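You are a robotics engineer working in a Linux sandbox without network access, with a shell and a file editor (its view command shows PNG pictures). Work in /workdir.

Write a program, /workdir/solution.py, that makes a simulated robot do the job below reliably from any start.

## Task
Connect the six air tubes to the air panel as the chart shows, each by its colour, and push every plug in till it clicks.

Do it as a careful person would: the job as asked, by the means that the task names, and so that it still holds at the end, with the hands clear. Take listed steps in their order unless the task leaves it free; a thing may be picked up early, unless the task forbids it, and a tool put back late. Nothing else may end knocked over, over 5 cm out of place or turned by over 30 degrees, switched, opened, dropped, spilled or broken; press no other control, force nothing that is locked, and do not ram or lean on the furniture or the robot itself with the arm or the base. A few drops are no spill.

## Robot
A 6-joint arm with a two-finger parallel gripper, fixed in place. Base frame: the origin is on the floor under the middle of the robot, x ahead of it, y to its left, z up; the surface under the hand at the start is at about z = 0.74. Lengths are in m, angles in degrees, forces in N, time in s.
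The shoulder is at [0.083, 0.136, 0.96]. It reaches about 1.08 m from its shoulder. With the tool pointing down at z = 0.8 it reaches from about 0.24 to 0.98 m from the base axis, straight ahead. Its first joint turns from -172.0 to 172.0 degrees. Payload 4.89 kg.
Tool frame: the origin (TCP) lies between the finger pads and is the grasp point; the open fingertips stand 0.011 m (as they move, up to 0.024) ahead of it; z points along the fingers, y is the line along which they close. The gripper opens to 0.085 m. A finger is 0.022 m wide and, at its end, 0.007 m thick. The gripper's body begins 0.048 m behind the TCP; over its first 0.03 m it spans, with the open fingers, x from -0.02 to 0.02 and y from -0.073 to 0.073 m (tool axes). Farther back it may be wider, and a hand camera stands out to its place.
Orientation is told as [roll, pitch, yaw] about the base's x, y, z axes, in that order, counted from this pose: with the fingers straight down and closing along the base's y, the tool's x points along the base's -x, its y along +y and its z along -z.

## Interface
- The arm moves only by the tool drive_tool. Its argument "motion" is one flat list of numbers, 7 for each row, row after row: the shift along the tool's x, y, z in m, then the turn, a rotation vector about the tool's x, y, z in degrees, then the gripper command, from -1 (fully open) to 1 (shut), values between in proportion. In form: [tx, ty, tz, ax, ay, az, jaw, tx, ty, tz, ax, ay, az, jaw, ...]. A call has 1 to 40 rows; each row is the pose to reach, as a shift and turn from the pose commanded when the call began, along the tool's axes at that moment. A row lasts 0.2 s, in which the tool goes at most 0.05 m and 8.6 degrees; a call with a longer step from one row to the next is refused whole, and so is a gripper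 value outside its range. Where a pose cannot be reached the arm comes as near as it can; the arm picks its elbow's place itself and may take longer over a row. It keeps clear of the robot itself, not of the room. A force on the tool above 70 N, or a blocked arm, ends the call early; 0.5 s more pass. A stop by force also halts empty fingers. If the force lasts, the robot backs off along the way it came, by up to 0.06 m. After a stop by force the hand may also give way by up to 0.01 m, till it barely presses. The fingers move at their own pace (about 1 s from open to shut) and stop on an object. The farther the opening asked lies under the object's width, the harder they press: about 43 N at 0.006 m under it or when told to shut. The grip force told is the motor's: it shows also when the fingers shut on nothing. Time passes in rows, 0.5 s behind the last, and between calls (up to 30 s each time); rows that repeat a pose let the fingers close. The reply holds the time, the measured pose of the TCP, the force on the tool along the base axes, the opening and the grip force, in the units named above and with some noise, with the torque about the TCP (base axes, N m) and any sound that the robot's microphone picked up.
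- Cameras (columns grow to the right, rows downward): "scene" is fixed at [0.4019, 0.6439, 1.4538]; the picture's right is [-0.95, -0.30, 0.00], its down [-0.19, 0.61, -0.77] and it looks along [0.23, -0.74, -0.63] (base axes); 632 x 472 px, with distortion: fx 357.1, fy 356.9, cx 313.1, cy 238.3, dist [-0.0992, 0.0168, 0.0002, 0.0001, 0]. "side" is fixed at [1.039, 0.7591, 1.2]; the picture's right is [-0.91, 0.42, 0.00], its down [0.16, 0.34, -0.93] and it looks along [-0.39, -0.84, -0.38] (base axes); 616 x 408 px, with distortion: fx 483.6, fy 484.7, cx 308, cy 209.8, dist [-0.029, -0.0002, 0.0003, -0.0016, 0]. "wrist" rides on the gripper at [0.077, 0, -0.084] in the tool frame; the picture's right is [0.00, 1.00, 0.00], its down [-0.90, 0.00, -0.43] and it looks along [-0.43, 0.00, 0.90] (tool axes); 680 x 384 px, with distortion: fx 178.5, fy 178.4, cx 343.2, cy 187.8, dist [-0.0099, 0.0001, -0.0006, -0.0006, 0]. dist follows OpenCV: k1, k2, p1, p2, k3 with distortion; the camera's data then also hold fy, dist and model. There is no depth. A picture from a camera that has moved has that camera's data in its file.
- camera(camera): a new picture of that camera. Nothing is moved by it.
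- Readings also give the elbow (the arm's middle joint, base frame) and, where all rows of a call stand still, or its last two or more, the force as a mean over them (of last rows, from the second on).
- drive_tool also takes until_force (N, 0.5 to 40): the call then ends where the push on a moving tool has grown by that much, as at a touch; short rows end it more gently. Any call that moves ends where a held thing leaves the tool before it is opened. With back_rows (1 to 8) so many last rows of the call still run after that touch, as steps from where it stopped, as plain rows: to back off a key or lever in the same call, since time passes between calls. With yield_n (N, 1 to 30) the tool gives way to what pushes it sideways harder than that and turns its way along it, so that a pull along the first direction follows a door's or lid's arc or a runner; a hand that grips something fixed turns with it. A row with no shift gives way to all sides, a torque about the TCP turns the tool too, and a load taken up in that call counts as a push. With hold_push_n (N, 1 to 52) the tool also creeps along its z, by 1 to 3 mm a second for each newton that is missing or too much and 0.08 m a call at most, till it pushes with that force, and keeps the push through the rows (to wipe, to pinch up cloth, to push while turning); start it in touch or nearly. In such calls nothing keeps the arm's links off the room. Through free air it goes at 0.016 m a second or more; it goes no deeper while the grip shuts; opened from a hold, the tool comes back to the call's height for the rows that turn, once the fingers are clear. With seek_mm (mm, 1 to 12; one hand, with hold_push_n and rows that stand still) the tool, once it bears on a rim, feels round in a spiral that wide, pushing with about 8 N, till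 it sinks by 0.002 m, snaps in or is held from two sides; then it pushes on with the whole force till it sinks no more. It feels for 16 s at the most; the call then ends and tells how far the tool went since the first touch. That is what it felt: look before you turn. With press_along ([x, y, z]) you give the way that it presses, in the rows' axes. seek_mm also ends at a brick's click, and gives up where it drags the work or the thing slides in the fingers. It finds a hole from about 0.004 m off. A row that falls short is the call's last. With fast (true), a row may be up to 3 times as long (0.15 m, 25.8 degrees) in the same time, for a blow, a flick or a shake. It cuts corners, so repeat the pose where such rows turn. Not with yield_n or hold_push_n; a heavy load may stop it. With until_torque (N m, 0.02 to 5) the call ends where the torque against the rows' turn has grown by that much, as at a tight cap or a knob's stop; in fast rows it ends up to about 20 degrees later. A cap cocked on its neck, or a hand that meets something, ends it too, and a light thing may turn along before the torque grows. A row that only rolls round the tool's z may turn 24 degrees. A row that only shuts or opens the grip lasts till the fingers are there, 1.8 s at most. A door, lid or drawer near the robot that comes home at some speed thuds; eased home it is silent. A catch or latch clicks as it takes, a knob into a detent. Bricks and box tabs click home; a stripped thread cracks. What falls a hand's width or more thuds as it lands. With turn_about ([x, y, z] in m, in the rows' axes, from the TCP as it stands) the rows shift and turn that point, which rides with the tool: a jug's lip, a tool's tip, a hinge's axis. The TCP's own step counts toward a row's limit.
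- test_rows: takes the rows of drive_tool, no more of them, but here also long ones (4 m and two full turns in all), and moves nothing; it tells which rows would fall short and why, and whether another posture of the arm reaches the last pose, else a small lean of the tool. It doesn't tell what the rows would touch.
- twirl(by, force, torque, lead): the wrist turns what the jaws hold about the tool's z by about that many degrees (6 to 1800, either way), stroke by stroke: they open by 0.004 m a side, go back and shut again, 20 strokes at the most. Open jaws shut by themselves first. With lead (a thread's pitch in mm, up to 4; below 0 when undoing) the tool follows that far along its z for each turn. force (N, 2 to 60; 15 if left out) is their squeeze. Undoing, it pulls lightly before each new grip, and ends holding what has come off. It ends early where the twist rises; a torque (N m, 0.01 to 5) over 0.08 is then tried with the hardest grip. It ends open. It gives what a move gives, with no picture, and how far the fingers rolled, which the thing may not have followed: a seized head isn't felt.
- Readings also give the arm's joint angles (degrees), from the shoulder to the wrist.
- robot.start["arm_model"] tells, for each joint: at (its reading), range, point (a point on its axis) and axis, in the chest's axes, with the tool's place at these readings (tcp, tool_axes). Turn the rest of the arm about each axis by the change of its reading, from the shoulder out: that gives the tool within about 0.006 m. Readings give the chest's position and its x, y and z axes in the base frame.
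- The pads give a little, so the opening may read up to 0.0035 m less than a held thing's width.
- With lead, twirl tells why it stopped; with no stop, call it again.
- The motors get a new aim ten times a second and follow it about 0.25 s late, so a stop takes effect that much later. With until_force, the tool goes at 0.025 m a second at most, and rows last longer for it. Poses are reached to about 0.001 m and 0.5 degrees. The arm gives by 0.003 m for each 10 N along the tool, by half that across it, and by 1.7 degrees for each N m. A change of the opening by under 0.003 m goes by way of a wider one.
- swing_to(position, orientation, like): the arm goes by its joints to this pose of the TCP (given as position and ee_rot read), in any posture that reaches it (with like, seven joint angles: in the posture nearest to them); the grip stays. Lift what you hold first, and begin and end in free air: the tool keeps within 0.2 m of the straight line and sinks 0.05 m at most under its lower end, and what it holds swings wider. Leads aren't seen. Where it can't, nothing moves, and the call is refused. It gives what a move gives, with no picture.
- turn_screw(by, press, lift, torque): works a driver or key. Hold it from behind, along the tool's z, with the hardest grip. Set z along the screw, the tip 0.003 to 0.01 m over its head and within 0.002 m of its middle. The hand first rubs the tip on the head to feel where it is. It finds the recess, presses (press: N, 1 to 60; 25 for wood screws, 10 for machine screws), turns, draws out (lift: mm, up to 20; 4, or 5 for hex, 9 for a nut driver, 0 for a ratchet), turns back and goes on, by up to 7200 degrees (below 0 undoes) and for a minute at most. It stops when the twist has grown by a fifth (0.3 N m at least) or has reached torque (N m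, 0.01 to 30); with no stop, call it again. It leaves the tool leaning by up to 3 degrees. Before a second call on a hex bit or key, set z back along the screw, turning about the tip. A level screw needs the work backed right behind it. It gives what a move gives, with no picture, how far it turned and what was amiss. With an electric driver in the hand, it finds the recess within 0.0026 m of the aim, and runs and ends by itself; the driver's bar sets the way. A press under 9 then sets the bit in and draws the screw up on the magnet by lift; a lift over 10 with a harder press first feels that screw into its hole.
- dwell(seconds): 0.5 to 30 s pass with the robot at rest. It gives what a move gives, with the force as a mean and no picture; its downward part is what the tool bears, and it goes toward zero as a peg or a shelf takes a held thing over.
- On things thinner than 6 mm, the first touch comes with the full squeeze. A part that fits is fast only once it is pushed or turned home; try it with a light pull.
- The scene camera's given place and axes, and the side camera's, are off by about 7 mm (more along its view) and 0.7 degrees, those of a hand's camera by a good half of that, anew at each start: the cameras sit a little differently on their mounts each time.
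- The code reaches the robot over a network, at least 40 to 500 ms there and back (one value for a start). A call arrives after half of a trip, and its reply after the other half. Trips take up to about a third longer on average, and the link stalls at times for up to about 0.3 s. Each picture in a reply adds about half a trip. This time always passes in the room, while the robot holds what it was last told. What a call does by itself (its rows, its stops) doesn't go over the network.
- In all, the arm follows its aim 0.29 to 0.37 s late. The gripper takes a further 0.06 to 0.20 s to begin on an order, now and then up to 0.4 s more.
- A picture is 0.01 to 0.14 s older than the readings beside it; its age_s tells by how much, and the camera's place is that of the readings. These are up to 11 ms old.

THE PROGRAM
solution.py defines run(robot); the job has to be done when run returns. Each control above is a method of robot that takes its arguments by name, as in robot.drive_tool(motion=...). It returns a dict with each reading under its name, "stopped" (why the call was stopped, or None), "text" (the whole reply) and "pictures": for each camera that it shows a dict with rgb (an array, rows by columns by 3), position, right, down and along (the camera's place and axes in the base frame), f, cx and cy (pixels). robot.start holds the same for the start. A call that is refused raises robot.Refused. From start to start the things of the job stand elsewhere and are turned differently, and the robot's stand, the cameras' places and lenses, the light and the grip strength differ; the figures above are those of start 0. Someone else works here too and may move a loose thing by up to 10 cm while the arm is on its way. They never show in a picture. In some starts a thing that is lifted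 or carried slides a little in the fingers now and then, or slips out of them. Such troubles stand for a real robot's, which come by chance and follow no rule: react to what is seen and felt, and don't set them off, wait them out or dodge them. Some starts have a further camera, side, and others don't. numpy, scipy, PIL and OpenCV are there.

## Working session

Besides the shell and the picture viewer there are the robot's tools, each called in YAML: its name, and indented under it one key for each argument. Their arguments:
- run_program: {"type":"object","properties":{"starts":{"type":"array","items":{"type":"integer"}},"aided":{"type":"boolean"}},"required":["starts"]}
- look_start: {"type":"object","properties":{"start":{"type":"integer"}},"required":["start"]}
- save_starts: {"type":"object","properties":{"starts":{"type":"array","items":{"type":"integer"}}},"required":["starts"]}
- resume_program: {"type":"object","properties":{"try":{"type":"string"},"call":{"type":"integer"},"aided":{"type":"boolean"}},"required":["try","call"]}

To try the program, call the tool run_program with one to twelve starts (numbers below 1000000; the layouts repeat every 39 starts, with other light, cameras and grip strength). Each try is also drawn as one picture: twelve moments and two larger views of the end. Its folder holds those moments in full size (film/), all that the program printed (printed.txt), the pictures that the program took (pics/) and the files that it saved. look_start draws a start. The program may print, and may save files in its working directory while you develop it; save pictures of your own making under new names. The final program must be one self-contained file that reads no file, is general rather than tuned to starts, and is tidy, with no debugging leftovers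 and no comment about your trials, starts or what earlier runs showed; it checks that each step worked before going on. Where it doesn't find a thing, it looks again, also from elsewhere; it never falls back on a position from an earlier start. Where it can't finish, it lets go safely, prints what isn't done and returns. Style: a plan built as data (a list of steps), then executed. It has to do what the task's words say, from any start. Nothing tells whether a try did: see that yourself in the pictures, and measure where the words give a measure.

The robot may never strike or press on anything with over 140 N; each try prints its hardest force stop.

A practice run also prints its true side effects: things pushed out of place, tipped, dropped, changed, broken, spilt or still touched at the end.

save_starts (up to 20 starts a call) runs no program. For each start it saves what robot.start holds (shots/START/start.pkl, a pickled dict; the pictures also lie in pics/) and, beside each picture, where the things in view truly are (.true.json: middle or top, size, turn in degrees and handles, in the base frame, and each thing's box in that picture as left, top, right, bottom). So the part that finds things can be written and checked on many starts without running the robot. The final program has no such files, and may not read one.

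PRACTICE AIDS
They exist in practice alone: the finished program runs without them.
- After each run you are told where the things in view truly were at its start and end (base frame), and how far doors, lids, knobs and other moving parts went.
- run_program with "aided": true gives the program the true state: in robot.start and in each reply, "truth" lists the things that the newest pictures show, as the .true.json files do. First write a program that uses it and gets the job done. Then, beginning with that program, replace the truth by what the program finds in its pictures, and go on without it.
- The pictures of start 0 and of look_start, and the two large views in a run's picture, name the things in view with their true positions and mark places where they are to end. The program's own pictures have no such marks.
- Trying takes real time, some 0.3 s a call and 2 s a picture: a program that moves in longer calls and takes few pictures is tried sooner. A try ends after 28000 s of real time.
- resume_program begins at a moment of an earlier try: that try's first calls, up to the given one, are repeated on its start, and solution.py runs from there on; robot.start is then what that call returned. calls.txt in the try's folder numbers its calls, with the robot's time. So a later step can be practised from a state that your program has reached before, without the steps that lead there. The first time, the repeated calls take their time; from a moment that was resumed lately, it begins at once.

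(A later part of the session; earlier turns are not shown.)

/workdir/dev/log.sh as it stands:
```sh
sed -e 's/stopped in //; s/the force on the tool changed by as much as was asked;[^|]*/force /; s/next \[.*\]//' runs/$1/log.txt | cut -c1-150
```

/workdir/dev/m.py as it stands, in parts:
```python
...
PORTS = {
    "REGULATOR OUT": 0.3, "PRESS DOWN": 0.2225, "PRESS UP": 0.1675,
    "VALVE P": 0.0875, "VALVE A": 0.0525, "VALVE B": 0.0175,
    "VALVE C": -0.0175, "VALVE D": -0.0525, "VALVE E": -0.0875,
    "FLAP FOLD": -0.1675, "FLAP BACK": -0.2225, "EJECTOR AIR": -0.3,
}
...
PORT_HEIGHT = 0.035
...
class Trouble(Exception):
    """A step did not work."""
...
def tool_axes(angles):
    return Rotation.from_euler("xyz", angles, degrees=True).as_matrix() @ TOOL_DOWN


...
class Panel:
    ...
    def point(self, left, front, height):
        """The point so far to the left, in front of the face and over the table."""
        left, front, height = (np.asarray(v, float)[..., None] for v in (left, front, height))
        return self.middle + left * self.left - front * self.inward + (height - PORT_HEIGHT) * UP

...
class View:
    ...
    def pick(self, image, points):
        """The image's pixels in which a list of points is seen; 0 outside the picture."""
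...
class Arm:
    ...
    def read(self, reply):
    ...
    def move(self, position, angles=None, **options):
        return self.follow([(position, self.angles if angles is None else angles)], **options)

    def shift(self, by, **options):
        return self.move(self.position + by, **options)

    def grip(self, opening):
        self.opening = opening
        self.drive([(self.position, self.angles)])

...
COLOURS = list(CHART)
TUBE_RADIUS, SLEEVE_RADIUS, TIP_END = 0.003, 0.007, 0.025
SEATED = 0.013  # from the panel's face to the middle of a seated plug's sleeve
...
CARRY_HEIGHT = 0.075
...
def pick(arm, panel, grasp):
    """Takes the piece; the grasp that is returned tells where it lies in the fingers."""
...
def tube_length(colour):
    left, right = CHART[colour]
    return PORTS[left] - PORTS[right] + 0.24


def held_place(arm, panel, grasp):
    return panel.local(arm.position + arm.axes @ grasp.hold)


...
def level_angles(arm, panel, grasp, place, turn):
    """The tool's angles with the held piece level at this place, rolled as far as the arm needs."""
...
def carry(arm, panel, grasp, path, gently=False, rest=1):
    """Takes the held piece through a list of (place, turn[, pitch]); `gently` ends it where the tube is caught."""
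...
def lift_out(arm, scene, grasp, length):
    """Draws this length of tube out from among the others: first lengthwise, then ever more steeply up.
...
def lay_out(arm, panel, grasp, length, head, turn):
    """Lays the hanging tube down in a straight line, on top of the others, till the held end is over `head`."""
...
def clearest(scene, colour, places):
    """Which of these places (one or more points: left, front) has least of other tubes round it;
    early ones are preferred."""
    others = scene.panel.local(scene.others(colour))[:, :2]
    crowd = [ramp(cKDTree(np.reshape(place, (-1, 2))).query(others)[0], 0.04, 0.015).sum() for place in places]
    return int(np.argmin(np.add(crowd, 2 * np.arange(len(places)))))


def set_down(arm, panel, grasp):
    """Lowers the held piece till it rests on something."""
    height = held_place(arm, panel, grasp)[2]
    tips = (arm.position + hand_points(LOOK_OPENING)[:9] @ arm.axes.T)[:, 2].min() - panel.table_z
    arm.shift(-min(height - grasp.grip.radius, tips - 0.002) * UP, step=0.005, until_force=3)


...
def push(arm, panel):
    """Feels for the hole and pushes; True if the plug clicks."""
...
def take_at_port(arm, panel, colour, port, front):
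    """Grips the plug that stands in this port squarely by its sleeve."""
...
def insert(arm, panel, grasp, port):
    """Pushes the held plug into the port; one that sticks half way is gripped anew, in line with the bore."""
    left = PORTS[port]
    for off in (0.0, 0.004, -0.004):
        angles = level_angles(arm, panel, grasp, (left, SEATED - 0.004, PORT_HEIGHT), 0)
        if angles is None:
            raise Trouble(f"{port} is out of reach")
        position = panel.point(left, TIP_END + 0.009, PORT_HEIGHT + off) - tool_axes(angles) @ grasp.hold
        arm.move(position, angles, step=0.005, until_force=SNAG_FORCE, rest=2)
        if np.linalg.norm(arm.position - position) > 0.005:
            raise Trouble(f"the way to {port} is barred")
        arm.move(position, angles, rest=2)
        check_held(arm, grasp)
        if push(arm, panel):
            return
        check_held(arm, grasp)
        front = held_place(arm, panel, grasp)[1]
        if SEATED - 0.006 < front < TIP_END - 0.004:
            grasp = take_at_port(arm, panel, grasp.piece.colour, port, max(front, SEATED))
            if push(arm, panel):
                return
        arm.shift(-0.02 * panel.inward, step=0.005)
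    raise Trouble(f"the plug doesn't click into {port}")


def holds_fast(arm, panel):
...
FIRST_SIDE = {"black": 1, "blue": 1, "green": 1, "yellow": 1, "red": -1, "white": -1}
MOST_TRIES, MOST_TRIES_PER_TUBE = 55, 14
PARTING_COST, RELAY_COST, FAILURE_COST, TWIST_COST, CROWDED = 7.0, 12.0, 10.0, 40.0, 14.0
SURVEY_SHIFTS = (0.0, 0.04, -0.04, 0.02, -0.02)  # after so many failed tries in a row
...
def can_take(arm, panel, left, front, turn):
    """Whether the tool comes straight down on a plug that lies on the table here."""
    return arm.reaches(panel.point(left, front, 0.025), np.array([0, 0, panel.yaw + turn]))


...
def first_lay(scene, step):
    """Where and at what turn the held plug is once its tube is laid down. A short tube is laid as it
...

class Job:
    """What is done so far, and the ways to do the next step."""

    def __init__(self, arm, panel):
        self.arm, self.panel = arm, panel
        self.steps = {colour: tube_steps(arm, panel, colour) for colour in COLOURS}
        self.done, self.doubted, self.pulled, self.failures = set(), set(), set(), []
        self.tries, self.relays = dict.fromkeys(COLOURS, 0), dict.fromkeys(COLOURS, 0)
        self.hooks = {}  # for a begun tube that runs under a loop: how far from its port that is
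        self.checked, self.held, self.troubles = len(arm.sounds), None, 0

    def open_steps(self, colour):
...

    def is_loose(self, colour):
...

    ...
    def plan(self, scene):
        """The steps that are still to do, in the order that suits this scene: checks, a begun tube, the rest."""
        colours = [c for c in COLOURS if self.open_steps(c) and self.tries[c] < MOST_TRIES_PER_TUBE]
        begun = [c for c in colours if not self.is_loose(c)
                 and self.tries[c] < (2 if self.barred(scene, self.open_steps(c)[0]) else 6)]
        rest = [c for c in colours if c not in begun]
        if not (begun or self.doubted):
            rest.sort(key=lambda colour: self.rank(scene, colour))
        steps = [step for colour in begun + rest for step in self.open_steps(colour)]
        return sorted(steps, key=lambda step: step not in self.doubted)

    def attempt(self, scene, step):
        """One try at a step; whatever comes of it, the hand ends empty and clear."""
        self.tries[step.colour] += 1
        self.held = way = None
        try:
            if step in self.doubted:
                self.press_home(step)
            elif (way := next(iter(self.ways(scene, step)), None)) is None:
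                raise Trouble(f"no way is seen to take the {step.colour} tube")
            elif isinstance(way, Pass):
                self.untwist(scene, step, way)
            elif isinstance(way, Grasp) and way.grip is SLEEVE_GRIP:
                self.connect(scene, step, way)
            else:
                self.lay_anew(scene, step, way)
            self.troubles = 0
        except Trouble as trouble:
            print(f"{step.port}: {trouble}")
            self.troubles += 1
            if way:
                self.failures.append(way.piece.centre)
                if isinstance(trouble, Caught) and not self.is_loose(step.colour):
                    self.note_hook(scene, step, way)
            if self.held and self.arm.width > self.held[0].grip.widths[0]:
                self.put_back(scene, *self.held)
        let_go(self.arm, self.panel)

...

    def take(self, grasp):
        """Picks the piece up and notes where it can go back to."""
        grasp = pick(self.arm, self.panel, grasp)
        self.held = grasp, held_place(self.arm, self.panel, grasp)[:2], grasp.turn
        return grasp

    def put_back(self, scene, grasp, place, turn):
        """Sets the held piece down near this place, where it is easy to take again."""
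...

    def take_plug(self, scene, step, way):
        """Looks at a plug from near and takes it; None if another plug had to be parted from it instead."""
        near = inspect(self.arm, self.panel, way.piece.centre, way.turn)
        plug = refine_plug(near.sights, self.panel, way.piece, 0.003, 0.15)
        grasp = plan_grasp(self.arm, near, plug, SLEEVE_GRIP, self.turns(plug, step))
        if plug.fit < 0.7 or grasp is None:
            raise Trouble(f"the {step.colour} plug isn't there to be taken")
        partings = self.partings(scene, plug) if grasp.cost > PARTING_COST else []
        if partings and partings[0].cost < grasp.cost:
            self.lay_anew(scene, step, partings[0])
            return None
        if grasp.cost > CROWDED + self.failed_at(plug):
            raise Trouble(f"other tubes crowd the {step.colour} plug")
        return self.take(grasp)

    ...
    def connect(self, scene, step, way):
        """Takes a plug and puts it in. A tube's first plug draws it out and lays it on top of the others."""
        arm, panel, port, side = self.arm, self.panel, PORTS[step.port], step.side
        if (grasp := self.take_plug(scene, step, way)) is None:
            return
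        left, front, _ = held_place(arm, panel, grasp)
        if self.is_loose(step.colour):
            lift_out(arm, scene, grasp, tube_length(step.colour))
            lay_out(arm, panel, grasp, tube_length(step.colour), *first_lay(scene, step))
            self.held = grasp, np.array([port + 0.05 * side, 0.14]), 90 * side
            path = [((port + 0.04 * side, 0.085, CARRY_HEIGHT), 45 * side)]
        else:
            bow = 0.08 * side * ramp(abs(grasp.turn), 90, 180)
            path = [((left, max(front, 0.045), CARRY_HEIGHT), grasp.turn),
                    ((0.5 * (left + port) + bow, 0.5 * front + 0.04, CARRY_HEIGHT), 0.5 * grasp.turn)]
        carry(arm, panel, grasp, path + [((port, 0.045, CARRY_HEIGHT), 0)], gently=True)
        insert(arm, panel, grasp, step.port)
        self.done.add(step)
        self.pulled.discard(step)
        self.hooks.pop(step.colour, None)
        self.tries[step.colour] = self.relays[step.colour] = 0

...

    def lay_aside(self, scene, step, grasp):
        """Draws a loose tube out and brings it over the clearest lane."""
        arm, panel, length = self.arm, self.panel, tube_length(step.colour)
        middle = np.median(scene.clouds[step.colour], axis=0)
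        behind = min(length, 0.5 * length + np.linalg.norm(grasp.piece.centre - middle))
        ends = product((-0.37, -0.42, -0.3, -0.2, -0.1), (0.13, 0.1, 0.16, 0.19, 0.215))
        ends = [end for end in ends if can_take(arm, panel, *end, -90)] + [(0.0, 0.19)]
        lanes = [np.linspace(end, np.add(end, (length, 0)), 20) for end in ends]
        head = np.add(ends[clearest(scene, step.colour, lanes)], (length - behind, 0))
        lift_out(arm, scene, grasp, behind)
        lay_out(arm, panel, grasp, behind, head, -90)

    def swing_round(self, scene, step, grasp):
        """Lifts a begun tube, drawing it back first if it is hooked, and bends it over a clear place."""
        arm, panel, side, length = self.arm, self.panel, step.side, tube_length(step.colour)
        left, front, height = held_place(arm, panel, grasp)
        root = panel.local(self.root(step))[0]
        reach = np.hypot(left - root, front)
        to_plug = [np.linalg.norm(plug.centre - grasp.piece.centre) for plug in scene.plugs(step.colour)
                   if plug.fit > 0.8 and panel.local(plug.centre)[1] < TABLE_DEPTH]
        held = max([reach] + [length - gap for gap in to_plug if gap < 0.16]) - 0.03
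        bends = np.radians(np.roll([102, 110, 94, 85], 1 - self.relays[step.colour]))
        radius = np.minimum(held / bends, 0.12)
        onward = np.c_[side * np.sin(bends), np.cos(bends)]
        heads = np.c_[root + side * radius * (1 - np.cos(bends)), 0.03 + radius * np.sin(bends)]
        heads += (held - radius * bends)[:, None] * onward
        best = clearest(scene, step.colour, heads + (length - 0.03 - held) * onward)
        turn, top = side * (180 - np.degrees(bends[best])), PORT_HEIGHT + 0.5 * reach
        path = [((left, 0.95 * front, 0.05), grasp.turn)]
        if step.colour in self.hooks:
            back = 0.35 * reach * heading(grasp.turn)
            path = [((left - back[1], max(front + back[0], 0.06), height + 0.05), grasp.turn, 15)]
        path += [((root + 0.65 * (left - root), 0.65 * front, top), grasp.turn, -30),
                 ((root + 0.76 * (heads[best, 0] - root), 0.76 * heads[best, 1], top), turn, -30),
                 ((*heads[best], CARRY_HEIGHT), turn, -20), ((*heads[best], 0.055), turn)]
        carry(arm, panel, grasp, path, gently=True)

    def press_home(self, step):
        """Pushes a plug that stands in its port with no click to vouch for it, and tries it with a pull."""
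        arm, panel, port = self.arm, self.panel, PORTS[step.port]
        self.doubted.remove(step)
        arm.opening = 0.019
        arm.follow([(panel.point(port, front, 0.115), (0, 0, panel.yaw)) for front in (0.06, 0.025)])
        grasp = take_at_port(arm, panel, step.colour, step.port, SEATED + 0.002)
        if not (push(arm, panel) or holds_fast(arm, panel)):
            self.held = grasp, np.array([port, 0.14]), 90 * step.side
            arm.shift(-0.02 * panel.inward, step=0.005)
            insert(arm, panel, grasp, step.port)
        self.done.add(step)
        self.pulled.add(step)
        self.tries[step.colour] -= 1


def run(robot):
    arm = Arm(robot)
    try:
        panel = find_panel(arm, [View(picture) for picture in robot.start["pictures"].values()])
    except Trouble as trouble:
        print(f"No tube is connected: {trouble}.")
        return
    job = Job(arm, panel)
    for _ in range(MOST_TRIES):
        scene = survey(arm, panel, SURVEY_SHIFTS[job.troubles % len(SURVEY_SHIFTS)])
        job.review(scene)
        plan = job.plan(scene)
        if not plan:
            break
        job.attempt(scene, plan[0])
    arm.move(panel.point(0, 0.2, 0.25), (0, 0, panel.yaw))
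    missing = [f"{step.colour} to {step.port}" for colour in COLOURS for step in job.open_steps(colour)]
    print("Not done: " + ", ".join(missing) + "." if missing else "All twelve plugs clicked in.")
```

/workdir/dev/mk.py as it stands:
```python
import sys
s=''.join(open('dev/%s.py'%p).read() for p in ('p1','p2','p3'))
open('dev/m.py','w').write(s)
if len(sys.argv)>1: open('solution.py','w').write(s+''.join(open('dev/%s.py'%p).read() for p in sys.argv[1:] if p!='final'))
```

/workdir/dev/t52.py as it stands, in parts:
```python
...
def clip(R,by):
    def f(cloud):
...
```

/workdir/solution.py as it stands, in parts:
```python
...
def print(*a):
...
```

```bash
cd /workdir; python3 - <<'E'
s=open('dev/p3.py').read()
def rep(a,b):
    global s
    assert s.count(a)==1,(s.count(a),a)
    s=s.replace(a,b)
rep('''        if SEATED - 0.006 < front < TIP_END - 0.004:
            grasp = take_at_port(arm, panel, grasp.piece.colour, port, max(front, SEATED))
            if push(arm, panel):
                return
        arm.shift(-0.02 * panel.inward, step=0.005)
''','''        if SEATED - 0.006 < front < TIP_END - 0.004:
            grasp = take_at_port(arm, panel, grasp.piece.colour, port, max(front, SEATED))
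            if push(arm, panel):
                return
        arm.shift(-0.02 * panel.inward, step=0.005)
        if front <= SEATED - 0.006:  # the fingers got to the panel, so the plug has shifted in them
            break
''')
rep('''MOST_TRIES, MOST_TRIES_PER_TUBE = 55, 14
''','''MOST_TRIES, MOST_FAILURES_IN_A_ROW = 60, 12
''')
rep('''        colours = [c for c in COLOURS if self.open_steps(c) and self.tries[c] < MOST_TRIES_PER_TUBE]
''','''        colours = [c for c in COLOURS if self.open_steps(c)]
''')
rep('''        if not plan:
            break
''','''        if not plan or job.troubles >= MOST_FAILURES_IN_A_ROW:
            break
''')
rep('''class Job:
''','''def lay_in_lane(arm, scene, grasp, behind):
    """Lays the hanging tube, of which so much is behind the hand, in the clearest lane along the panel."""
    length = tube_length(grasp.piece.colour)
    ends = product((-0.37, -0.42, -0.3, -0.2, -0.1), (0.13, 0.1, 0.16, 0.19, 0.215))
    ends = [end for end in ends if can_take(arm, scene.panel, *end, -90)] + [(0.0, 0.19)]
    lanes = [np.linspace(end, np.add(end, (length, 0)), 20) for end in ends]
    head = np.add(ends[clearest(scene, grasp.piece.colour, lanes)], (length - behind, 0))
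    lay_out(arm, scene.panel, grasp, behind, head, -90)


def put_back(arm, scene, grasp, home):
    """Sets the held piece down near its `home` (place, turn), where it is easy to take again. A loose tube
    that was at its port has none: its tail may have swung off the table, so it is laid down anew."""
    panel, colour = scene.panel, grasp.piece.colour
    left, front, height = held_place(arm, panel, grasp)
    clear = (left, max(front, 0.06), max(height, CARRY_HEIGHT)), arm.angles[2] - panel.yaw - grasp.flip
    with suppress(Trouble):
        if home:
            shifts = [(0, 0), (0.03, 0), (-0.03, 0), (0, 0.03), (0, -0.03), (0.06, 0), (-0.06, 0)]
            places = [np.clip(np.add(home[0], shift), (-0.55, 0.07), (0.41, 0.22)) for shift in shifts]
            over = (*places[clearest(scene, colour, places)], CARRY_HEIGHT), home[1]
            carry(arm, panel, grasp, [clear, over], gently=True)
        else:
            carry(arm, panel, grasp, [clear, ((left, 0.13, tube_length(colour) + 0.03), -45)], gently=True)
            lay_in_lane(arm, scene, grasp, tube_length(colour))
    set_down(arm, panel, grasp)


class Job:
''')
rep('''        self.checked, self.held, self.troubles = len(arm.sounds), None, 0
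''','''        self.held = self.home = None  # the grasp in use, and where that piece can go back to
        self.checked, self.troubles = len(arm.sounds), 0
''')
rep('''            if self.held and self.arm.width > self.held[0].grip.widths[0]:
                self.put_back(scene, *self.held)
''','''            if self.held and self.arm.width > self.held.grip.widths[0]:
                put_back(self.arm, scene, self.held, self.home)
''')
a=s.index('    def take(self, grasp):'); b=s.index('    def take_plug(')
s=s[:a]+'''    def take(self, grasp):
        """Picks the piece up and notes where it can go back to."""
        self.held = pick(self.arm, self.panel, grasp)
        self.home = held_place(self.arm, self.panel, self.held)[:2], grasp.turn
        return self.held

'''+s[b:]
rep('''            lay_out(arm, panel, grasp, tube_length(step.colour), *first_lay(scene, step))
            self.held = grasp, np.array([port + 0.05 * side, 0.14]), 90 * side
''','''            self.home = None
            lay_out(arm, panel, grasp, tube_length(step.colour), *first_lay(scene, step))
''')
a=s.index('    def lay_aside('); b=s.index('    def swing_round(')
s=s[:a]+'''    def lay_aside(self, scene, step, grasp):
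        """Draws a loose tube out and brings it over the clearest lane."""
        length, middle = tube_length(step.colour), np.median(scene.clouds[step.colour], axis=0)
        behind = min(length, 0.5 * length + np.linalg.norm(grasp.piece.centre - middle))
        lift_out(self.arm, scene, grasp, behind)
        lay_in_lane(self.arm, scene, grasp, behind)

'''+s[b:]
rep('''            self.held = grasp, np.array([port, 0.14]), 90 * step.side
''','''            self.held, self.home = grasp, None if self.is_loose(step.colour) else ((port, 0.14), 90 * step.side)
''')
open('dev/p3.py','w').write(s)
open('dev/sabo.py','w').write('''

_insert = insert
_sab = {}
def insert(arm, panel, grasp, port):
    colour = grasp.piece.colour
    if "set" not in _sab:
        k = int(abs(panel.middle[0]) * 1e5) % 4
        _sab["set"] = [{"white", "green"}, {"red", "black"}, {"white", "blue"}, {"red", "yellow"}][k]
    if colour in _sab["set"]:
        _sab["set"].discard(colour)
        angles = level_angles(arm, panel, grasp, (PORTS[port], SEATED - 0.004, PORT_HEIGHT), 0)
        arm.move(panel.point(PORTS[port], TIP_END + 0.009, PORT_HEIGHT) - tool_axes(angles) @ grasp.hold, angles, step=0.005, rest=2)
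        arm.robot.dwell(seconds=30)
        raise Trouble("SABOTAGE")
    _insert(arm, panel, grasp, port)
''')
E
python3 dev/mk.py debug sabo; python3 dev/lint.py dev/m.py; awk 'length>120' dev/m.py; python3 -c "import ast;ast.parse(open('solution.py').read())"; python3 -c "
for l in (0,1,3,4,7,9,10,11): print(1326+l,end=',')"
```

```text
unused global run
1326,1327,1329,1330,1333,1335,1336,1337,
```

run_program:
  starts: [1326,1327,1329,1330,1333,1335,1336,1337]

```text
start 1326: the program ran to its end; ended at 1827 s after 693 calls; force stops 0; side effects: none; picture: runs/054_start1326/film.png
truly, at the start (base frame, m): black air tube middle [0.683, 0.093, 0.743]; black plug middle [0.844, 0.246, 0.747], turned -52.0 degrees; black plug middle [0.523, -0.059, 0.747], turned 135.0 degrees; blue air tube middle [0.724, -0.091, 0.744]; blue plug middle [0.904, 0.029, 0.747], turned -53.0 degrees; blue plug middle [0.532, -0.193, 0.747], turned 121.0 degrees; white air tube middle [0.661, -0.25, 0.776]; white plug middle [0.83, -0.246, 0.805], turned 87.0 degrees; white plug middle [0.496, -0.286, 0.748], turned -76.0 degrees; red air tube middle [0.766, -0.069, 0.748]; red plug middle [0.851, 0.06, 0.747], turned 147.0 degrees; red plug middle [0.691, -0.205, 0.747], turned -29.0 degrees; green air tube middle [0.799, 0.04, 0.743]; green plug middle [0.951, 0.195, 0.747], turned -46.0 degrees; green plug middle [0.647, -0.116, 0.747], turned -48.0 degrees; yellow air tube middle [0.639, -0.048, 0.743]
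truly, at the end (base frame, m): black air tube middle [0.827, 0.075, 0.773]; black plug middle [0.976, 0.071, 0.776], turned 51.0 degrees; black plug middle [0.825, -0.079, 0.776], turned -125.0 degrees; blue air tube middle [0.771, 0.016, 0.767]; blue plug middle [0.776, -0.129, 0.776], turned 47.0 degrees; blue plug middle [0.921, 0.016, 0.776], turned 22.0 degrees; white air tube middle [0.779, 0.0, 0.77]; white plug middle [0.882, -0.023, 0.776], turned 44.0 degrees; white plug middle [0.801, -0.104, 0.776], turned 46.0 degrees; red air tube middle [0.612, -0.176, 0.772]; red plug middle [0.702, -0.203, 0.776], turned 54.0 degrees; red plug middle [0.645, -0.26, 0.776], turned 45.0 degrees; green air tube middle [0.608, -0.148, 0.763]; green plug middle [0.606, -0.298, 0.776], turned 48.0 degrees; green plug middle [0.751, -0.154, 0.776], turned 5.0 degrees; yellow air tube middle [0.557, -0.189, 0.765]
All twelve plugs clicked in. rounds 15 1459 s

start 1327: the program ran to its end; ended at 1721 s after 751 calls; force stops 0; side effects: none; picture: runs/054_start1327/film.png
truly, at the start (base frame, m): black air tube middle [0.718, 0.049, 0.749]; black plug middle [0.909, 0.159, 0.747], turned 124.0 degrees; black plug middle [0.519, -0.049, 0.747], turned -68.0 degrees; blue air tube middle [0.583, -0.138, 0.743]; blue plug middle [0.739, 0.013, 0.747], turned -45.0 degrees; blue plug middle [0.426, -0.289, 0.747], turned -47.0 degrees; white air tube middle [0.628, -0.198, 0.744]; white plug middle [0.755, -0.081, 0.747], turned 137.0 degrees; white plug middle [0.501, -0.315, 0.747], turned -55.0 degrees; red air tube middle [0.748, -0.104, 0.744]; red plug middle [0.842, 0.02, 0.747], turned 146.0 degrees; red plug middle [0.654, -0.226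, 0.747], turned -39.0 degrees; green air tube middle [0.677, -0.094, 0.743]; green plug middle [0.823, 0.067, 0.747], turned -44.0 degrees; green plug middle [0.534, -0.259, 0.747], turned 140.0 degrees; yellow air tube middle [0.567, -0.109, 0.743]
truly, at the end (base frame, m): black air tube middle [0.752, -0.002, 0.766]; black plug middle [0.755, -0.15, 0.776], turned 44.0 degrees; black plug middle [0.905, 0.0, 0.776], turned 45.0 degrees; blue air tube middle [0.699, -0.057, 0.77]; blue plug middle [0.85, -0.055, 0.776], turned 49.0 degrees; blue plug middle [0.705, -0.199, 0.776], turned 35.0 degrees; white air tube middle [0.711, -0.067, 0.772]; white plug middle [0.812, -0.093, 0.776], turned 178.0 degrees; white plug middle [0.73, -0.175, 0.776], turned -127.0 degrees; red air tube middle [0.541, -0.246, 0.771]; red plug middle [0.574, -0.331, 0.776], turned 52.0 degrees; red plug middle [0.631, -0.273, 0.776], turned 41.0 degrees; green air tube middle [0.537, -0.218, 0.768]; green plug middle [0.536, -0.369, 0.776], turned 52.0 degrees; green plug middle [0.68, -0.225, 0.776], turned 45.0 degrees; yellow air tube middle [0.486, -0.26, 0.764]
All twelve plugs clicked in. rounds 17 1434 s

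start 1329: the program ran to its end; ended at 1568 s after 757 calls; force stops 0; side effects: none; picture: runs/054_start1329/film.png
truly, at the start (base frame, m): black air tube middle [0.565, -0.438, 0.746]; black plug middle [0.77, -0.521, 0.747], turned 71.0 degrees; black plug middle [0.355, -0.369, 0.747], turned -107.0 degrees; blue air tube middle [0.47, -0.571, 0.743]; blue plug middle [0.687, -0.563, 0.747], turned -89.0 degrees; blue plug middle [0.252, -0.576, 0.747], turned -93.0 degrees; white air tube middle [0.317, -0.54, 0.744]; white plug middle [0.49, -0.546, 0.747], turned 91.0 degrees; white plug middle [0.146, -0.522, 0.747], turned -98.0 degrees; red air tube middle [0.479, -0.501, 0.744]; red plug middle [0.634, -0.499, 0.747], turned 93.0 degrees; red plug middle [0.324, -0.502, 0.747], turned -91.0 degrees; green air tube middle [0.528, -0.456, 0.743]; green plug middle [0.745, -0.453, 0.747], turned 93.0 degrees; green plug middle [0.31, -0.458, 0.747], turned 92.0 degrees; yellow air tube middle [0.451, -0.419, 0.748]
truly, at the end (base frame, m): black air tube middle [0.637, -0.483, 0.766]; black plug middle [0.74, -0.59, 0.776], turned -4.0 degrees; black plug middle [0.527, -0.589, 0.776], turned 178.0 degrees; blue air tube middle [0.557, -0.484, 0.763]; blue plug middle [0.663, -0.59, 0.776], turned -5.0 degrees; blue plug middle [0.458, -0.588, 0.776], turned 177.0 degrees; white air tube middle [0.555, -0.5, 0.77]; white plug middle [0.607, -0.59, 0.776], turned 0.0 degrees; white plug middle [0.492, -0.59, 0.776], turned 17.0 degrees; red air tube middle [0.306, -0.507, 0.771]; red plug middle [0.353, -0.59, 0.776], turned 153.0 degrees; red plug middle [0.272, -0.59, 0.776], turned -15.0 degrees; green air tube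 middle [0.325, -0.484, 0.768]; green plug middle [0.218, -0.59, 0.776], turned 172.0 degrees; green plug middle [0.422, -0.59, 0.776], turned -160.0 degrees; yellow air tube middle [0.269, -0.479, 0.767]
All twelve plugs clicked in. rounds 14 1408 s

start 1330: the program ran to its end; ended at 1982 s after 826 calls; force stops 0; side effects: none; picture: runs/054_start1330/film.png
truly, at the start (base frame, m): black air tube middle [0.515, -0.143, 0.743]; black plug middle [0.669, 0.016, 0.747], turned -50.0 degrees; black plug middle [0.361, -0.302, 0.747], turned 137.0 degrees; blue air tube middle [0.562, -0.249, 0.743]; blue plug middle [0.716, -0.095, 0.747], turned -46.0 degrees; blue plug middle [0.409, -0.403, 0.747], turned -47.0 degrees; white air tube middle [0.629, -0.312, 0.751]; white plug middle [0.752, -0.191, 0.747], turned 128.0 degrees; white plug middle [0.506, -0.433, 0.747], turned -46.0 degrees; red air tube middle [0.687, -0.175, 0.744]; red plug middle [0.789, -0.059, 0.747], turned 141.0 degrees; red plug middle [0.584, -0.292, 0.747], turned -43.0 degrees; green air tube middle [0.742, -0.19, 0.754]; green plug middle [0.877, -0.022, 0.747], turned 139.0 degrees; green plug middle [0.631, -0.366, 0.802], turned -18.0 degrees; yellow air tube middle [0.585, -0.128, 0.743]
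truly, at the end (base frame, m): black air tube middle [0.758, -0.067, 0.764]; black plug middle [0.755, -0.221, 0.776], turned 46.0 degrees; black plug middle [0.905, -0.071, 0.776], turned 50.0 degrees; blue air tube middle [0.7, -0.126, 0.769]; blue plug middle [0.705, -0.27, 0.776], turned 52.0 degrees; blue plug middle [0.85, -0.126, 0.776], turned 46.0 degrees; white air tube middle [0.711, -0.138, 0.771]; white plug middle [0.811, -0.164, 0.776], turned 48.0 degrees; white plug middle [0.73, -0.246, 0.776], turned 43.0 degrees; red air tube middle [0.54, -0.319, 0.771]; red plug middle [0.631, -0.345, 0.776], turned -134.0 degrees; red plug middle [0.574, -0.402, 0.776], turned 45.0 degrees; green air tube middle [0.537, -0.29, 0.762]; green plug middle [0.535, -0.44, 0.776], turned 42.0 degrees; green plug middle [0.68, -0.295, 0.776], turned 47.0 degrees; yellow air tube middle [0.487, -0.331, 0.764]
All twelve plugs clicked in. rounds 19 1562 s

start 1333: the program ran to its end; ended at 1724 s after 765 calls; force stops 0; side effects: none; picture: runs/054_start1333/film.png
truly, at the start (base frame, m): black air tube middle [0.548, 0.072, 0.748]; black plug middle [0.727, 0.202, 0.747], turned -54.0 degrees; black plug middle [0.362, -0.047, 0.747], turned 123.0 degrees; blue air tube middle [0.555, -0.106, 0.746]; blue plug middle [0.725, 0.03, 0.747], turned 148.0 degrees; blue plug middle [0.383, -0.238, 0.747], turned -54.0 degrees; white air tube middle [0.563, -0.118, 0.748]; white plug middle [0.672, 0.016, 0.747], turned 142.0 degrees; white plug middle [0.459, -0.255, 0.747], turned -38.0 degrees; red air tube middle [0.694, 0.047, 0.744]; red plug middle [0.81, 0.15, 0.747], turned 133.0 degrees; red plug middle [0.574, -0.051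, 0.747], turned -53.0 degrees; green air tube middle [0.51, 0.025, 0.743]; green plug middle [0.61, 0.218, 0.747], turned 3.0 degrees; green plug middle [0.404, -0.165, 0.747], turned 149.0 degrees; yellow air tube middle [0.662, -0.034, 0.745]
truly, at the end (base frame, m): black air tube middle [0.715, 0.1, 0.766]; black plug middle [0.72, -0.044, 0.776], turned -135.0 degrees; black plug middle [0.869, 0.106, 0.776], turned -135.0 degrees; blue air tube middle [0.669, 0.054, 0.773]; blue plug middle [0.815, 0.051, 0.776], turned 45.0 degrees; blue plug middle [0.67, -0.094, 0.776], turned 45.0 degrees; white air tube middle [0.675, 0.038, 0.772]; white plug middle [0.776, 0.012, 0.776], turned 47.0 degrees; white plug middle [0.695, -0.069, 0.776], turned 45.0 degrees; red air tube middle [0.504, -0.142, 0.771]; red plug middle [0.595, -0.168, 0.776], turned -140.0 degrees; red plug middle [0.539, -0.225, 0.776], turned -100.0 degrees; green air tube middle [0.501, -0.114, 0.766]; green plug middle [0.645, -0.118, 0.776], turned 45.0 degrees; green plug middle [0.5, -0.263, 0.776], turned 45.0 degrees; yellow air tube middle [0.452, -0.153, 0.762]
All twelve plugs clicked in. rounds 17 1469 s

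start 1335: the program ran to its end; ended at 1524 s after 644 calls; force stops 0; side effects: none; picture: runs/054_start1335/film.png
truly, at the start (base frame, m): black air tube middle [0.666, 0.133, 0.743]; black plug middle [0.836, 0.274, 0.747], turned -56.0 degrees; black plug middle [0.495, -0.008, 0.747], turned 131.0 degrees; blue air tube middle [0.664, -0.043, 0.748]; blue plug middle [0.824, 0.105, 0.747], turned -47.0 degrees; blue plug middle [0.496, -0.181, 0.747], turned 130.0 degrees; white air tube middle [0.598, -0.166, 0.744]; white plug middle [0.748, -0.081, 0.747], turned 123.0 degrees; white plug middle [0.45, -0.254, 0.747], turned 125.0 degrees; red air tube middle [0.781, 0.006, 0.744]; red plug middle [0.898, 0.109, 0.747], turned 129.0 degrees; red plug middle [0.673, -0.104, 0.747], turned -42.0 degrees; green air tube middle [0.702, -0.006, 0.752]; green plug middle [0.791, 0.191, 0.747], turned 152.0 degrees; green plug middle [0.643, -0.208, 0.795], turned 72.0 degrees; yellow air tube middle [0.517, -0.085, 0.743]
truly, at the end (base frame, m): black air tube middle [0.793, 0.11, 0.764]; black plug middle [0.94, 0.106, 0.776], turned 44.0 degrees; black plug middle [0.79, -0.044, 0.776], turned -138.0 degrees; blue air tube middle [0.736, 0.051, 0.767]; blue plug middle [0.886, 0.051, 0.776], turned -140.0 degrees; blue plug middle [0.741, -0.094, 0.776], turned 12.0 degrees; white air tube middle [0.746, 0.038, 0.77]; white plug middle [0.847, 0.012, 0.776], turned -59.0 degrees; white plug middle [0.765, -0.069, 0.776], turned 166.0 degrees; red air tube middle [0.576, -0.141, 0.769]; red plug middle [0.667, -0.167, 0.776], turned -131.0 degrees; red plug middle [0.61, -0.225, 0.776], turned 180.0 degrees; green air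 tube middle [0.573, -0.112, 0.768]; green plug middle [0.716, -0.118, 0.776], turned 98.0 degrees; green plug middle [0.571, -0.263, 0.776], turned -89.0 degrees; yellow air tube middle [0.523, -0.154, 0.764]
All twelve plugs clicked in. rounds 14 1279 s

start 1336: the program ran to its end; ended at 1703 s after 763 calls; force stops 0; side effects: none; picture: runs/054_start1336/film.png
truly, at the start (base frame, m): black air tube middle [0.809, 0.122, 0.746]; black plug middle [0.989, 0.25, 0.747], turned -51.0 degrees; black plug middle [0.614, 0.021, 0.746], turned 123.0 degrees; blue air tube middle [0.657, -0.213, 0.746]; blue plug middle [0.839, -0.095, 0.748], turned -84.0 degrees; blue plug middle [0.499, -0.359, 0.747], turned 141.0 degrees; white air tube middle [0.776, -0.119, 0.744]; white plug middle [0.91, -0.011, 0.747], turned 130.0 degrees; white plug middle [0.642, -0.228, 0.747], turned -51.0 degrees; red air tube middle [0.893, 0.028, 0.744]; red plug middle [1.005, 0.135, 0.747], turned 137.0 degrees; red plug middle [0.773, -0.07, 0.747], turned -53.0 degrees; green air tube middle [0.756, -0.042, 0.743]; green plug middle [0.929, 0.09, 0.747], turned -55.0 degrees; green plug middle [0.589, -0.181, 0.747], turned -49.0 degrees; yellow air tube middle [0.678, -0.044, 0.743]
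truly, at the end (base frame, m): black air tube middle [0.898, 0.073, 0.763]; black plug middle [0.896, -0.079, 0.776], turned -135.0 degrees; black plug middle [1.046, 0.071, 0.776], turned -135.0 degrees; blue air tube middle [0.847, 0.02, 0.775]; blue plug middle [0.847, -0.129, 0.776], turned -133.0 degrees; blue plug middle [0.992, 0.016, 0.776], turned 43.0 degrees; white air tube middle [0.852, 0.003, 0.766]; white plug middle [0.871, -0.104, 0.776], turned 48.0 degrees; white plug middle [0.953, -0.022, 0.776], turned 41.0 degrees; red air tube middle [0.683, -0.176, 0.771]; red plug middle [0.773, -0.203, 0.776], turned 53.0 degrees; red plug middle [0.716, -0.26, 0.776], turned 47.0 degrees; green air tube middle [0.671, -0.157, 0.776]; green plug middle [0.677, -0.299, 0.776], turned -133.0 degrees; green plug middle [0.822, -0.154, 0.776], turned -131.0 degrees; yellow air tube middle [0.638, -0.186, 0.768]
All twelve plugs clicked in. rounds 18 1488 s

start 1337: the program ran to its end; ended at 1831 s after 681 calls; force stops 0; side effects: none; picture: runs/054_start1337/film.png
truly, at the start (base frame, m): black air tube middle [0.696, 0.009, 0.743]; black plug middle [0.848, 0.169, 0.747], turned -46.0 degrees; black plug middle [0.546, -0.153, 0.747], turned 138.0 degrees; blue air tube middle [0.649, -0.216, 0.743]; blue plug middle [0.828, -0.095, 0.747], turned 138.0 degrees; blue plug middle [0.454, -0.312, 0.747], turned -69.0 degrees; white air tube middle [0.628, -0.277, 0.744]; white plug middle [0.763, -0.169, 0.747], turned 145.0 degrees; white plug middle [0.494, -0.386, 0.747], turned 130.0 degrees; red air tube middle [0.777, -0.071, 0.744]; red plug middle [0.879, 0.046, 0.747], turned 139.0 degrees; red plug middle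 [0.675, -0.187, 0.747], turned -41.0 degrees; green air tube middle [0.679, -0.138, 0.747]; green plug middle [0.767, 0.061, 0.747], turned -34.0 degrees; green plug middle [0.587, -0.335, 0.747], turned 153.0 degrees; yellow air tube middle [0.566, -0.166, 0.743]
truly, at the end (base frame, m): black air tube middle [0.792, -0.032, 0.771]; black plug middle [0.94, -0.035, 0.776], turned -151.0 degrees; black plug middle [0.79, -0.185, 0.776], turned -18.0 degrees; blue air tube middle [0.736, -0.09, 0.768]; blue plug middle [0.741, -0.235, 0.776], turned -168.0 degrees; blue plug middle [0.885, -0.09, 0.776], turned 28.0 degrees; white air tube middle [0.746, -0.103, 0.77]; white plug middle [0.847, -0.129, 0.776], turned 73.0 degrees; white plug middle [0.765, -0.21, 0.776], turned 31.0 degrees; red air tube middle [0.576, -0.282, 0.773]; red plug middle [0.61, -0.366, 0.776], turned -143.0 degrees; red plug middle [0.666, -0.309, 0.777], turned -116.0 degrees; green air tube middle [0.572, -0.256, 0.764]; green plug middle [0.571, -0.405, 0.776], turned -135.0 degrees; green plug middle [0.716, -0.26, 0.776], turned -135.0 degrees; yellow air tube middle [0.522, -0.295, 0.766]
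All twelve plugs clicked in. rounds 15 1429 s
```

```bash
cd /workdir; cat > dev/brief.sh <<'E'
for d in runs/$1_start*; do echo "== $d"; sh dev/log.sh ${d#runs/} | grep -v 'push True\|regrip\|^   hold' | awk '/^[0-9][0-9] /{h=$0;p=0;k="";next} /pick plug/{k=$0; next} /push False/{next} {if(!p){print h; if(k!="")print k; p=1}; print}' | cut -c1-118; done
E
sh dev/brief.sh 054
```

```text
== runs/054_start1326
09 red FLAP FOLD call 212  
   pick plug [-101.3   36.3    7.8] fit 1.04 turn -78 pitch 0.4 cost 1.6 rp [10.  0.] open 22.0 [-5.  0. 20.]
FLAP FOLD: SABOTAGE
   set down [-419.8  100.9    6.3]
11 black REGULATOR OUT call 257  
   pick plug [328.2 226.9   6. ] fit 0.92 turn 90 pitch -2.2 cost 0.0 rp [0. 0.] open 22.0 [-5.   0.  17.5]
REGULATOR OUT: SABOTAGE
   set down [-369.2  216.7    7.8]
15 black VALVE P call 351  
     ! call 362 ['lay_anew', 'rake'] row 18: force | heard None F [ 1.2 -0.2  0.6] [-54.1 147.6  37.4]
   RAKE [-54.2 147.3  23.6] to [-113.9  153.7   23.6] cost 8.0
29 red VALVE E call 647  
   pick plug [-105.5  305.8   -5.6] fit 0.96 turn 161 pitch 14.4 cost 0.7 rp [ 0.  14.4] open 18.5 [-1.   0.  17.5]
All twelve plugs clicked in.
== runs/054_start1327
07 black VALVE P call 175  
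   pick plug [-51.1  81.1   7.1] fit 0.93 turn -67 pitch 0.6 cost 12.1 rp [-10.   0.] open 18.5 [ 4.   0.  19.7]
VALVE P: the fingers don't get round the black tube
09 black VALVE P call 209  
   pick TUBE [ 13.9 108.5   7.2] fit 1.00 turn -67 pitch 4.3 cost 11.9 rp [0.  4.3] open 20.0 [ 0.   0.  17.5]
     ! call 212 ['pick', 'pick'] row 13: force | heard None F [-0.1  0.6  1.7] [ 12.2 106.6  29.8]
   set down [ 19.1 119.1   2.6]
12 white VALVE A call 278  
   pick plug [-204.4   72.3    6.6] fit 0.94 turn -93 pitch -0.6 cost 0.0 rp [0. 0.] open 22.0 [-5.   0.  17.5]
VALVE A: SABOTAGE
   set down [-200.4  215.2    7.2]
18 blue PRESS DOWN call 414  
   pick plug [-240.6  143.9    6.9] fit 1.01 turn -91 pitch -0.4 cost 0.0 rp [0. 0.] open 22.0 [-5.   0.  17.5]
PRESS DOWN: SABOTAGE
   set down [-100.2  216.     7.4]
30 green FLAP BACK call 679  
   pick TUBE [-38.9 254.6  11.3] fit 1.00 turn -164 pitch 21.0 cost 11.0 rp [  0. -21.] open 20.0 [ 0.  0. 16.]
   set down [-174.   144.9    7.5]
31 green FLAP BACK call 709  
   pick plug [-330.5  220.5    6.5] fit 1.01 turn -95 pitch -0.8 cost 0.0 rp [0. 0.] open 22.0 [-5.   0.  17.5]
All twelve plugs clicked in.
== runs/054_start1329
03 blue VALVE B call 101  
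   pick plug [-104.6   48.9    7.8] fit 0.99 turn -66 pitch -0.2 cost 13.4 rp [0. 0.] open 22.5 [-14.    0.   17.5]
     ! call 113 ['pick', 'pick'] row 13: force | heard None F [-0.5 -0.7  2.1] [-92.4  53.9  29.4]
05 white VALVE A call 143  
   pick plug [-289.2   75.7    6.8] fit 0.98 turn -97 pitch -1.3 cost 0.0 rp [0. 0.] open 22.0 [-5.   0.  17.5]
VALVE A: SABOTAGE
   set down [-299.7  216.7    6.9]
19 green FLAP BACK call 512  
   pick plug [-127.3  141.8    6.8] fit 1.01 turn -89 pitch -0.5 cost 0.0 rp [0. 0.] open 22.0 [-5.   0.  17.5]
FLAP BACK: SABOTAGE
   set down [-100.   216.5    6.9]
27 red VALVE E call 710  
   pick plug [-107.6  305.7   -7.3] fit 0.92 turn 163 pitch 16.7 cost 5.0 rp [ 0.  16.7] open 18.5 [ 4.   0.  17.5]
All twelve plugs clicked in.
== runs/054_start1330
03 black VALVE P call 87  
VALVE P: other tubes crowd the black plug
05 black VALVE P call 118  
VALVE P: the black plug isn't there to be taken
07 black VALVE P call 150  
   pick TUBE [ 6.6 95.1  5.4] fit 1.00 turn -67 pitch -4.0 cost 13.6 rp [ 0. -4.] open 20.0 [ 0.   0.  19.2]
   set down [ 90.  158.4   7.3]
08 black VALVE P call 179  
     ! call 190 ['lay_anew', 'rake'] row 19: force | heard None F [0.  0.1 1.5] [ -2.6 179.7  37.3]
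     ! call 192 ['rake'] row 10: the held thing left the tool; the commanded pose is now  | heard None F [-0.6 -1.   1
   RAKE [ -1.9 179.7  23.6] to [-61.8 183.   23.6] cost 11.0
10 black VALVE P call 216  
     ! call 227 ['lay_anew', 'rake'] row 19: force | heard None F [0.4 0.1 0.5] [-30.3 184.3  37.3]
   RAKE [-31.2 184.2  23.6] to [-91.1 188.7  23.6] cost 14.1
14 white VALVE A call 293  
   pick plug [-236.5   40.4    6.5] fit 0.95 turn -88 pitch 0.8 cost 1.6 rp [10.  0.] open 22.0 [-5.  0. 20.]
VALVE A: SABOTAGE
   set down [-419.6   99.2    6.9]
28 blue PRESS DOWN call 598  
   pick plug [-309.4  165.4    6.8] fit 1.00 turn -98 pitch -0.9 cost 0.0 rp [0. 0.] open 22.0 [-5.   0.  17.5]
PRESS DOWN: SABOTAGE
   set down [-371.   216.2    8.1]
36 red VALVE E call 780  
   pick plug [-102.   304.8   -5.1] fit 0.93 turn 160 pitch 12.7 cost 6.2 rp [28.  12.7] open 18.5 [-1.   0.  17.5]
All twelve plugs clicked in.
== runs/054_start1333
05 black REGULATOR OUT call 125  
   pick plug [263.6 179.9   5.7] fit 0.94 turn 83 pitch 0.2 cost 0.4 rp [0. 0.] open 22.0 [-5.   0.  17.5]
REGULATOR OUT: SABOTAGE
   set down [ -0.3 191.6   7.4]
07 green FLAP BACK call 176  
   pick plug [193.1 273.2   5.9] fit 1.04 turn 106 pitch -0.9 cost 2.3 rp [-28.   -0.9] open 18.5 [-1.   0.  17.5]
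     ! call 189 ['lift_out', 'carry'] row 3: force | heard None F [0.  0.3 0.3] [190.1 281.3  22.2]
FLAP BACK: the green tube is caught
     ! call 191 ['set_down'] row 15: force | heard None F [-0.3  0.   1.4] [192.9 219.8  29.9]
   set down [193.3 219.9  11.3]
17 blue PRESS DOWN call 389  
     ! call 400 ['lay_anew', 'rake'] row 19: force | heard None F [-0.6 -0.3  0.9] [-122.2   65.    37.2]
     ! call 402 ['rake'] row 10: force | heard None F [-0.2 -0.4  6. ] [-151.6   57.5   36.9]
   RAKE [-122.9   65.4   23.6] to [-181.    50.8   23.6] cost 8.0
19 blue PRESS DOWN call 426  
     ! call 437 ['lay_anew', 'rake'] row 18: force | heard None F [0.  0.8 0.7] [-137.6   60.8   37.6]
     ! call 439 ['rake'] row 3: force | heard None F [-1.2 -1.   2.3] [-142.9   59.2   37.3]
   RAKE [-137.4   60.9   23.6] to [-195.5   45.7   23.6] cost 11.0
29 red FLAP FOLD call 631  
   pick plug [245.5  98.9   6.5] fit 0.97 turn 86 pitch -2.1 cost 0.1 rp [0. 0.] open 22.0 [-5.   0.  17.5]
FLAP FOLD: SABOTAGE
   set down [-100.   215.1    7.5]
33 red VALVE E call 719  
   pick plug [-105.1  305.6   -6.4] fit 0.97 turn 162 pitch 14.0 cost 1.4 rp [14. 14.] open 18.5 [-1.   0.  17.5]
All twelve plugs clicked in.
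== runs/054_start1335
01 white VALVE A call 39  
   pick plug [-299.6  100.9    7.1] fit 0.98 turn -102 pitch -1.9 cost 0.0 rp [0. 0.] open 22.0 [-5.   0.  17.5]
VALVE A: SABOTAGE
   set down [-298.5  213.9    7.5]
03 green FLAP BACK call 84  
   pick plug [250.7 175.    6.5] fit 1.01 turn 107 pitch -1.6 cost 0.1 rp [0. 0.] open 22.0 [-5.   0.  17.5]
FLAP BACK: SABOTAGE
   set down [-99.  131.3   9.3]
27 green VALVE C call 603  
   pick plug [128.2  86.4  24.2] fit 1.03 turn 72 pitch 10.5 cost 0.0 rp [ 0.  10.5] open 22.0 [-5.   0.  17.5]
All twelve plugs clicked in.
== runs/054_start1336
13 yellow VALVE D call 292  
   pick plug [179.6 261.4   5.9] fit 1.02 turn 115 pitch -1.0 cost 0.0 rp [0. 0.] open 22.0 [-5.   0.  17.5]
VALVE D: SABOTAGE
     ! call 318 ['set_down'] row 16: force | heard None F [-0.3 -0.3  0.5] [-364.5  215.9   24.6]
   set down [-370.4  216.     6.2]
19 red FLAP FOLD call 426  
   pick plug [313.7  85.4   7.3] fit 0.92 turn 91 pitch -2.6 cost 4.8 rp [-14.   0.] open 18.5 [-1.   0.  20.7]
FLAP FOLD: SABOTAGE
   set down [-369.4  217.3    6.6]
25 green VALVE C call 559  
VALVE C: other tubes crowd the green plug
27 green VALVE C call 590  
   pick TUBE [249.9 132.9   3.6] fit 1.00 turn 93 pitch -2.2 cost 20.2 rp [0. 0.] open 14.0 [ 0.   0.  20.9]
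VALVE C: the fingers don't get round the green tube
28 green VALVE C call 616  
   pick TUBE [-26.7 132.1   3.1] fit 1.00 turn -99 pitch 1.8 cost 20.4 rp [0. 0.] open 20.0 [ 0.   0.  20.9]
   set down [-351.8  214.1    3.2]
31 green FLAP BACK call 692  
   pick TUBE [-15.1 255.7  11.3] fit 1.00 turn -188 pitch 23.1 cost 11.0 rp [  0.  -23.1] open 20.0 [ 0.   0.  16.3]
   set down [-175.2  145.     7.4]
32 green FLAP BACK call 722  
   pick plug [-353.3  139.7    6.8] fit 1.04 turn -78 pitch 0.3 cost 0.0 rp [0. 0.] open 22.0 [-5.   0.  17.5]
All twelve plugs clicked in.
== runs/054_start1337
01 white VALVE A call 40  
VALVE A: other tubes crowd the white plug
15 yellow VALVE D call 324  
   pick plug [-292.7  173.4    6.3] fit 1.00 turn -89 pitch -2.0 cost 0.0 rp [0. 0.] open 22.0 [-5.   0.  17.5]
VALVE D: SABOTAGE
   set down [-420.2  218.3    6.1]
25 red FLAP FOLD call 545  
   pick plug [311.1 110.6   6.5] fit 0.98 turn 94 pitch -1.6 cost 0.6 rp [0. 0.] open 18.5 [-1.   0.  17.5]
FLAP FOLD: SABOTAGE
   set down [-368.5  214.1    7.5]
29 red VALVE E call 635  
   pick plug [-102.8  304.8   -6.3] fit 0.95 turn 161 pitch 15.8 cost 6.2 rp [ 0.  15.8] open 18.5 [ 4.   0.  17.5]
All twelve plugs clicked in.
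```

```bash
cd /workdir; ls runs/054_start1329/pics | head -8; python3 - <<'E'
import cv2,glob,numpy as np
fs=sorted(glob.glob('runs/054_start1329/pics/*wrist.png'))[1:4]
cv2.imwrite('view/a.png',np.hstack([cv2.imread(f) for f in fs]))
E
```

```text
000_scene.json
000_scene.png
000_side.json
000_side.png
000_wrist.json
000_wrist.png
004_wrist.json
004_wrist.png
```

View /workdir/view/a.png

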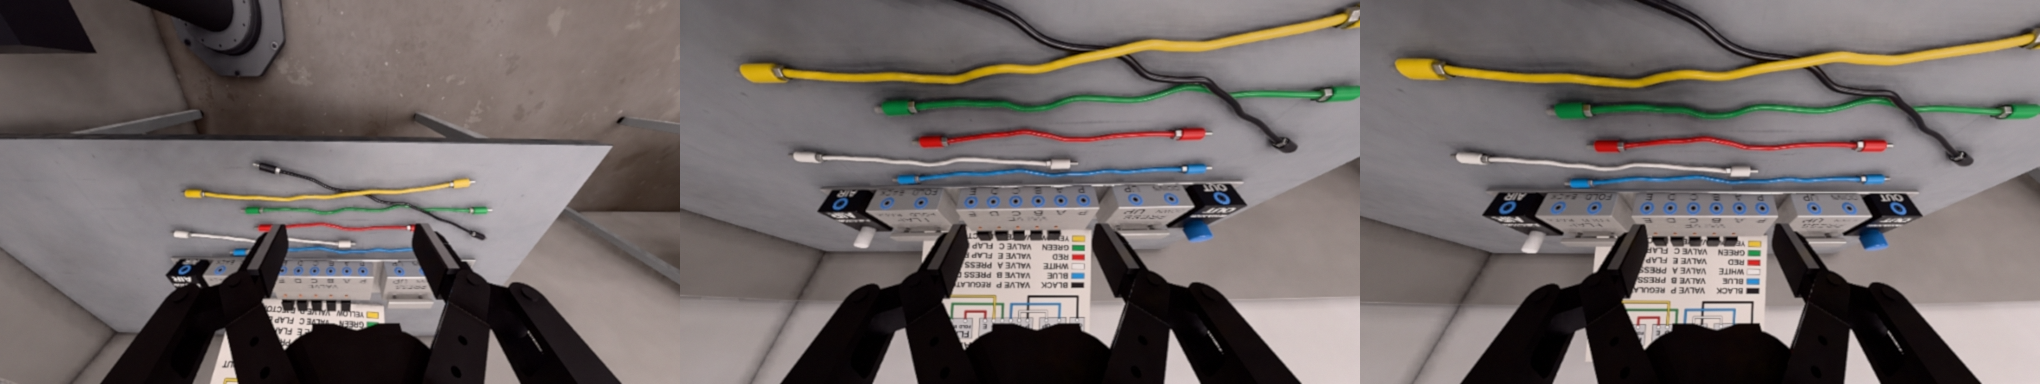

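```bash
cd /workdir; python3 dev/mk.py final; cp solution.py dev/final_054.py; python3 dev/mk.py debug; python3 -c "
for l in (12,14,16,17,18,19,20,22): print(1326+l,end=',')"
```

```text
1338,1340,1342,1343,1344,1345,1346,1348,
```

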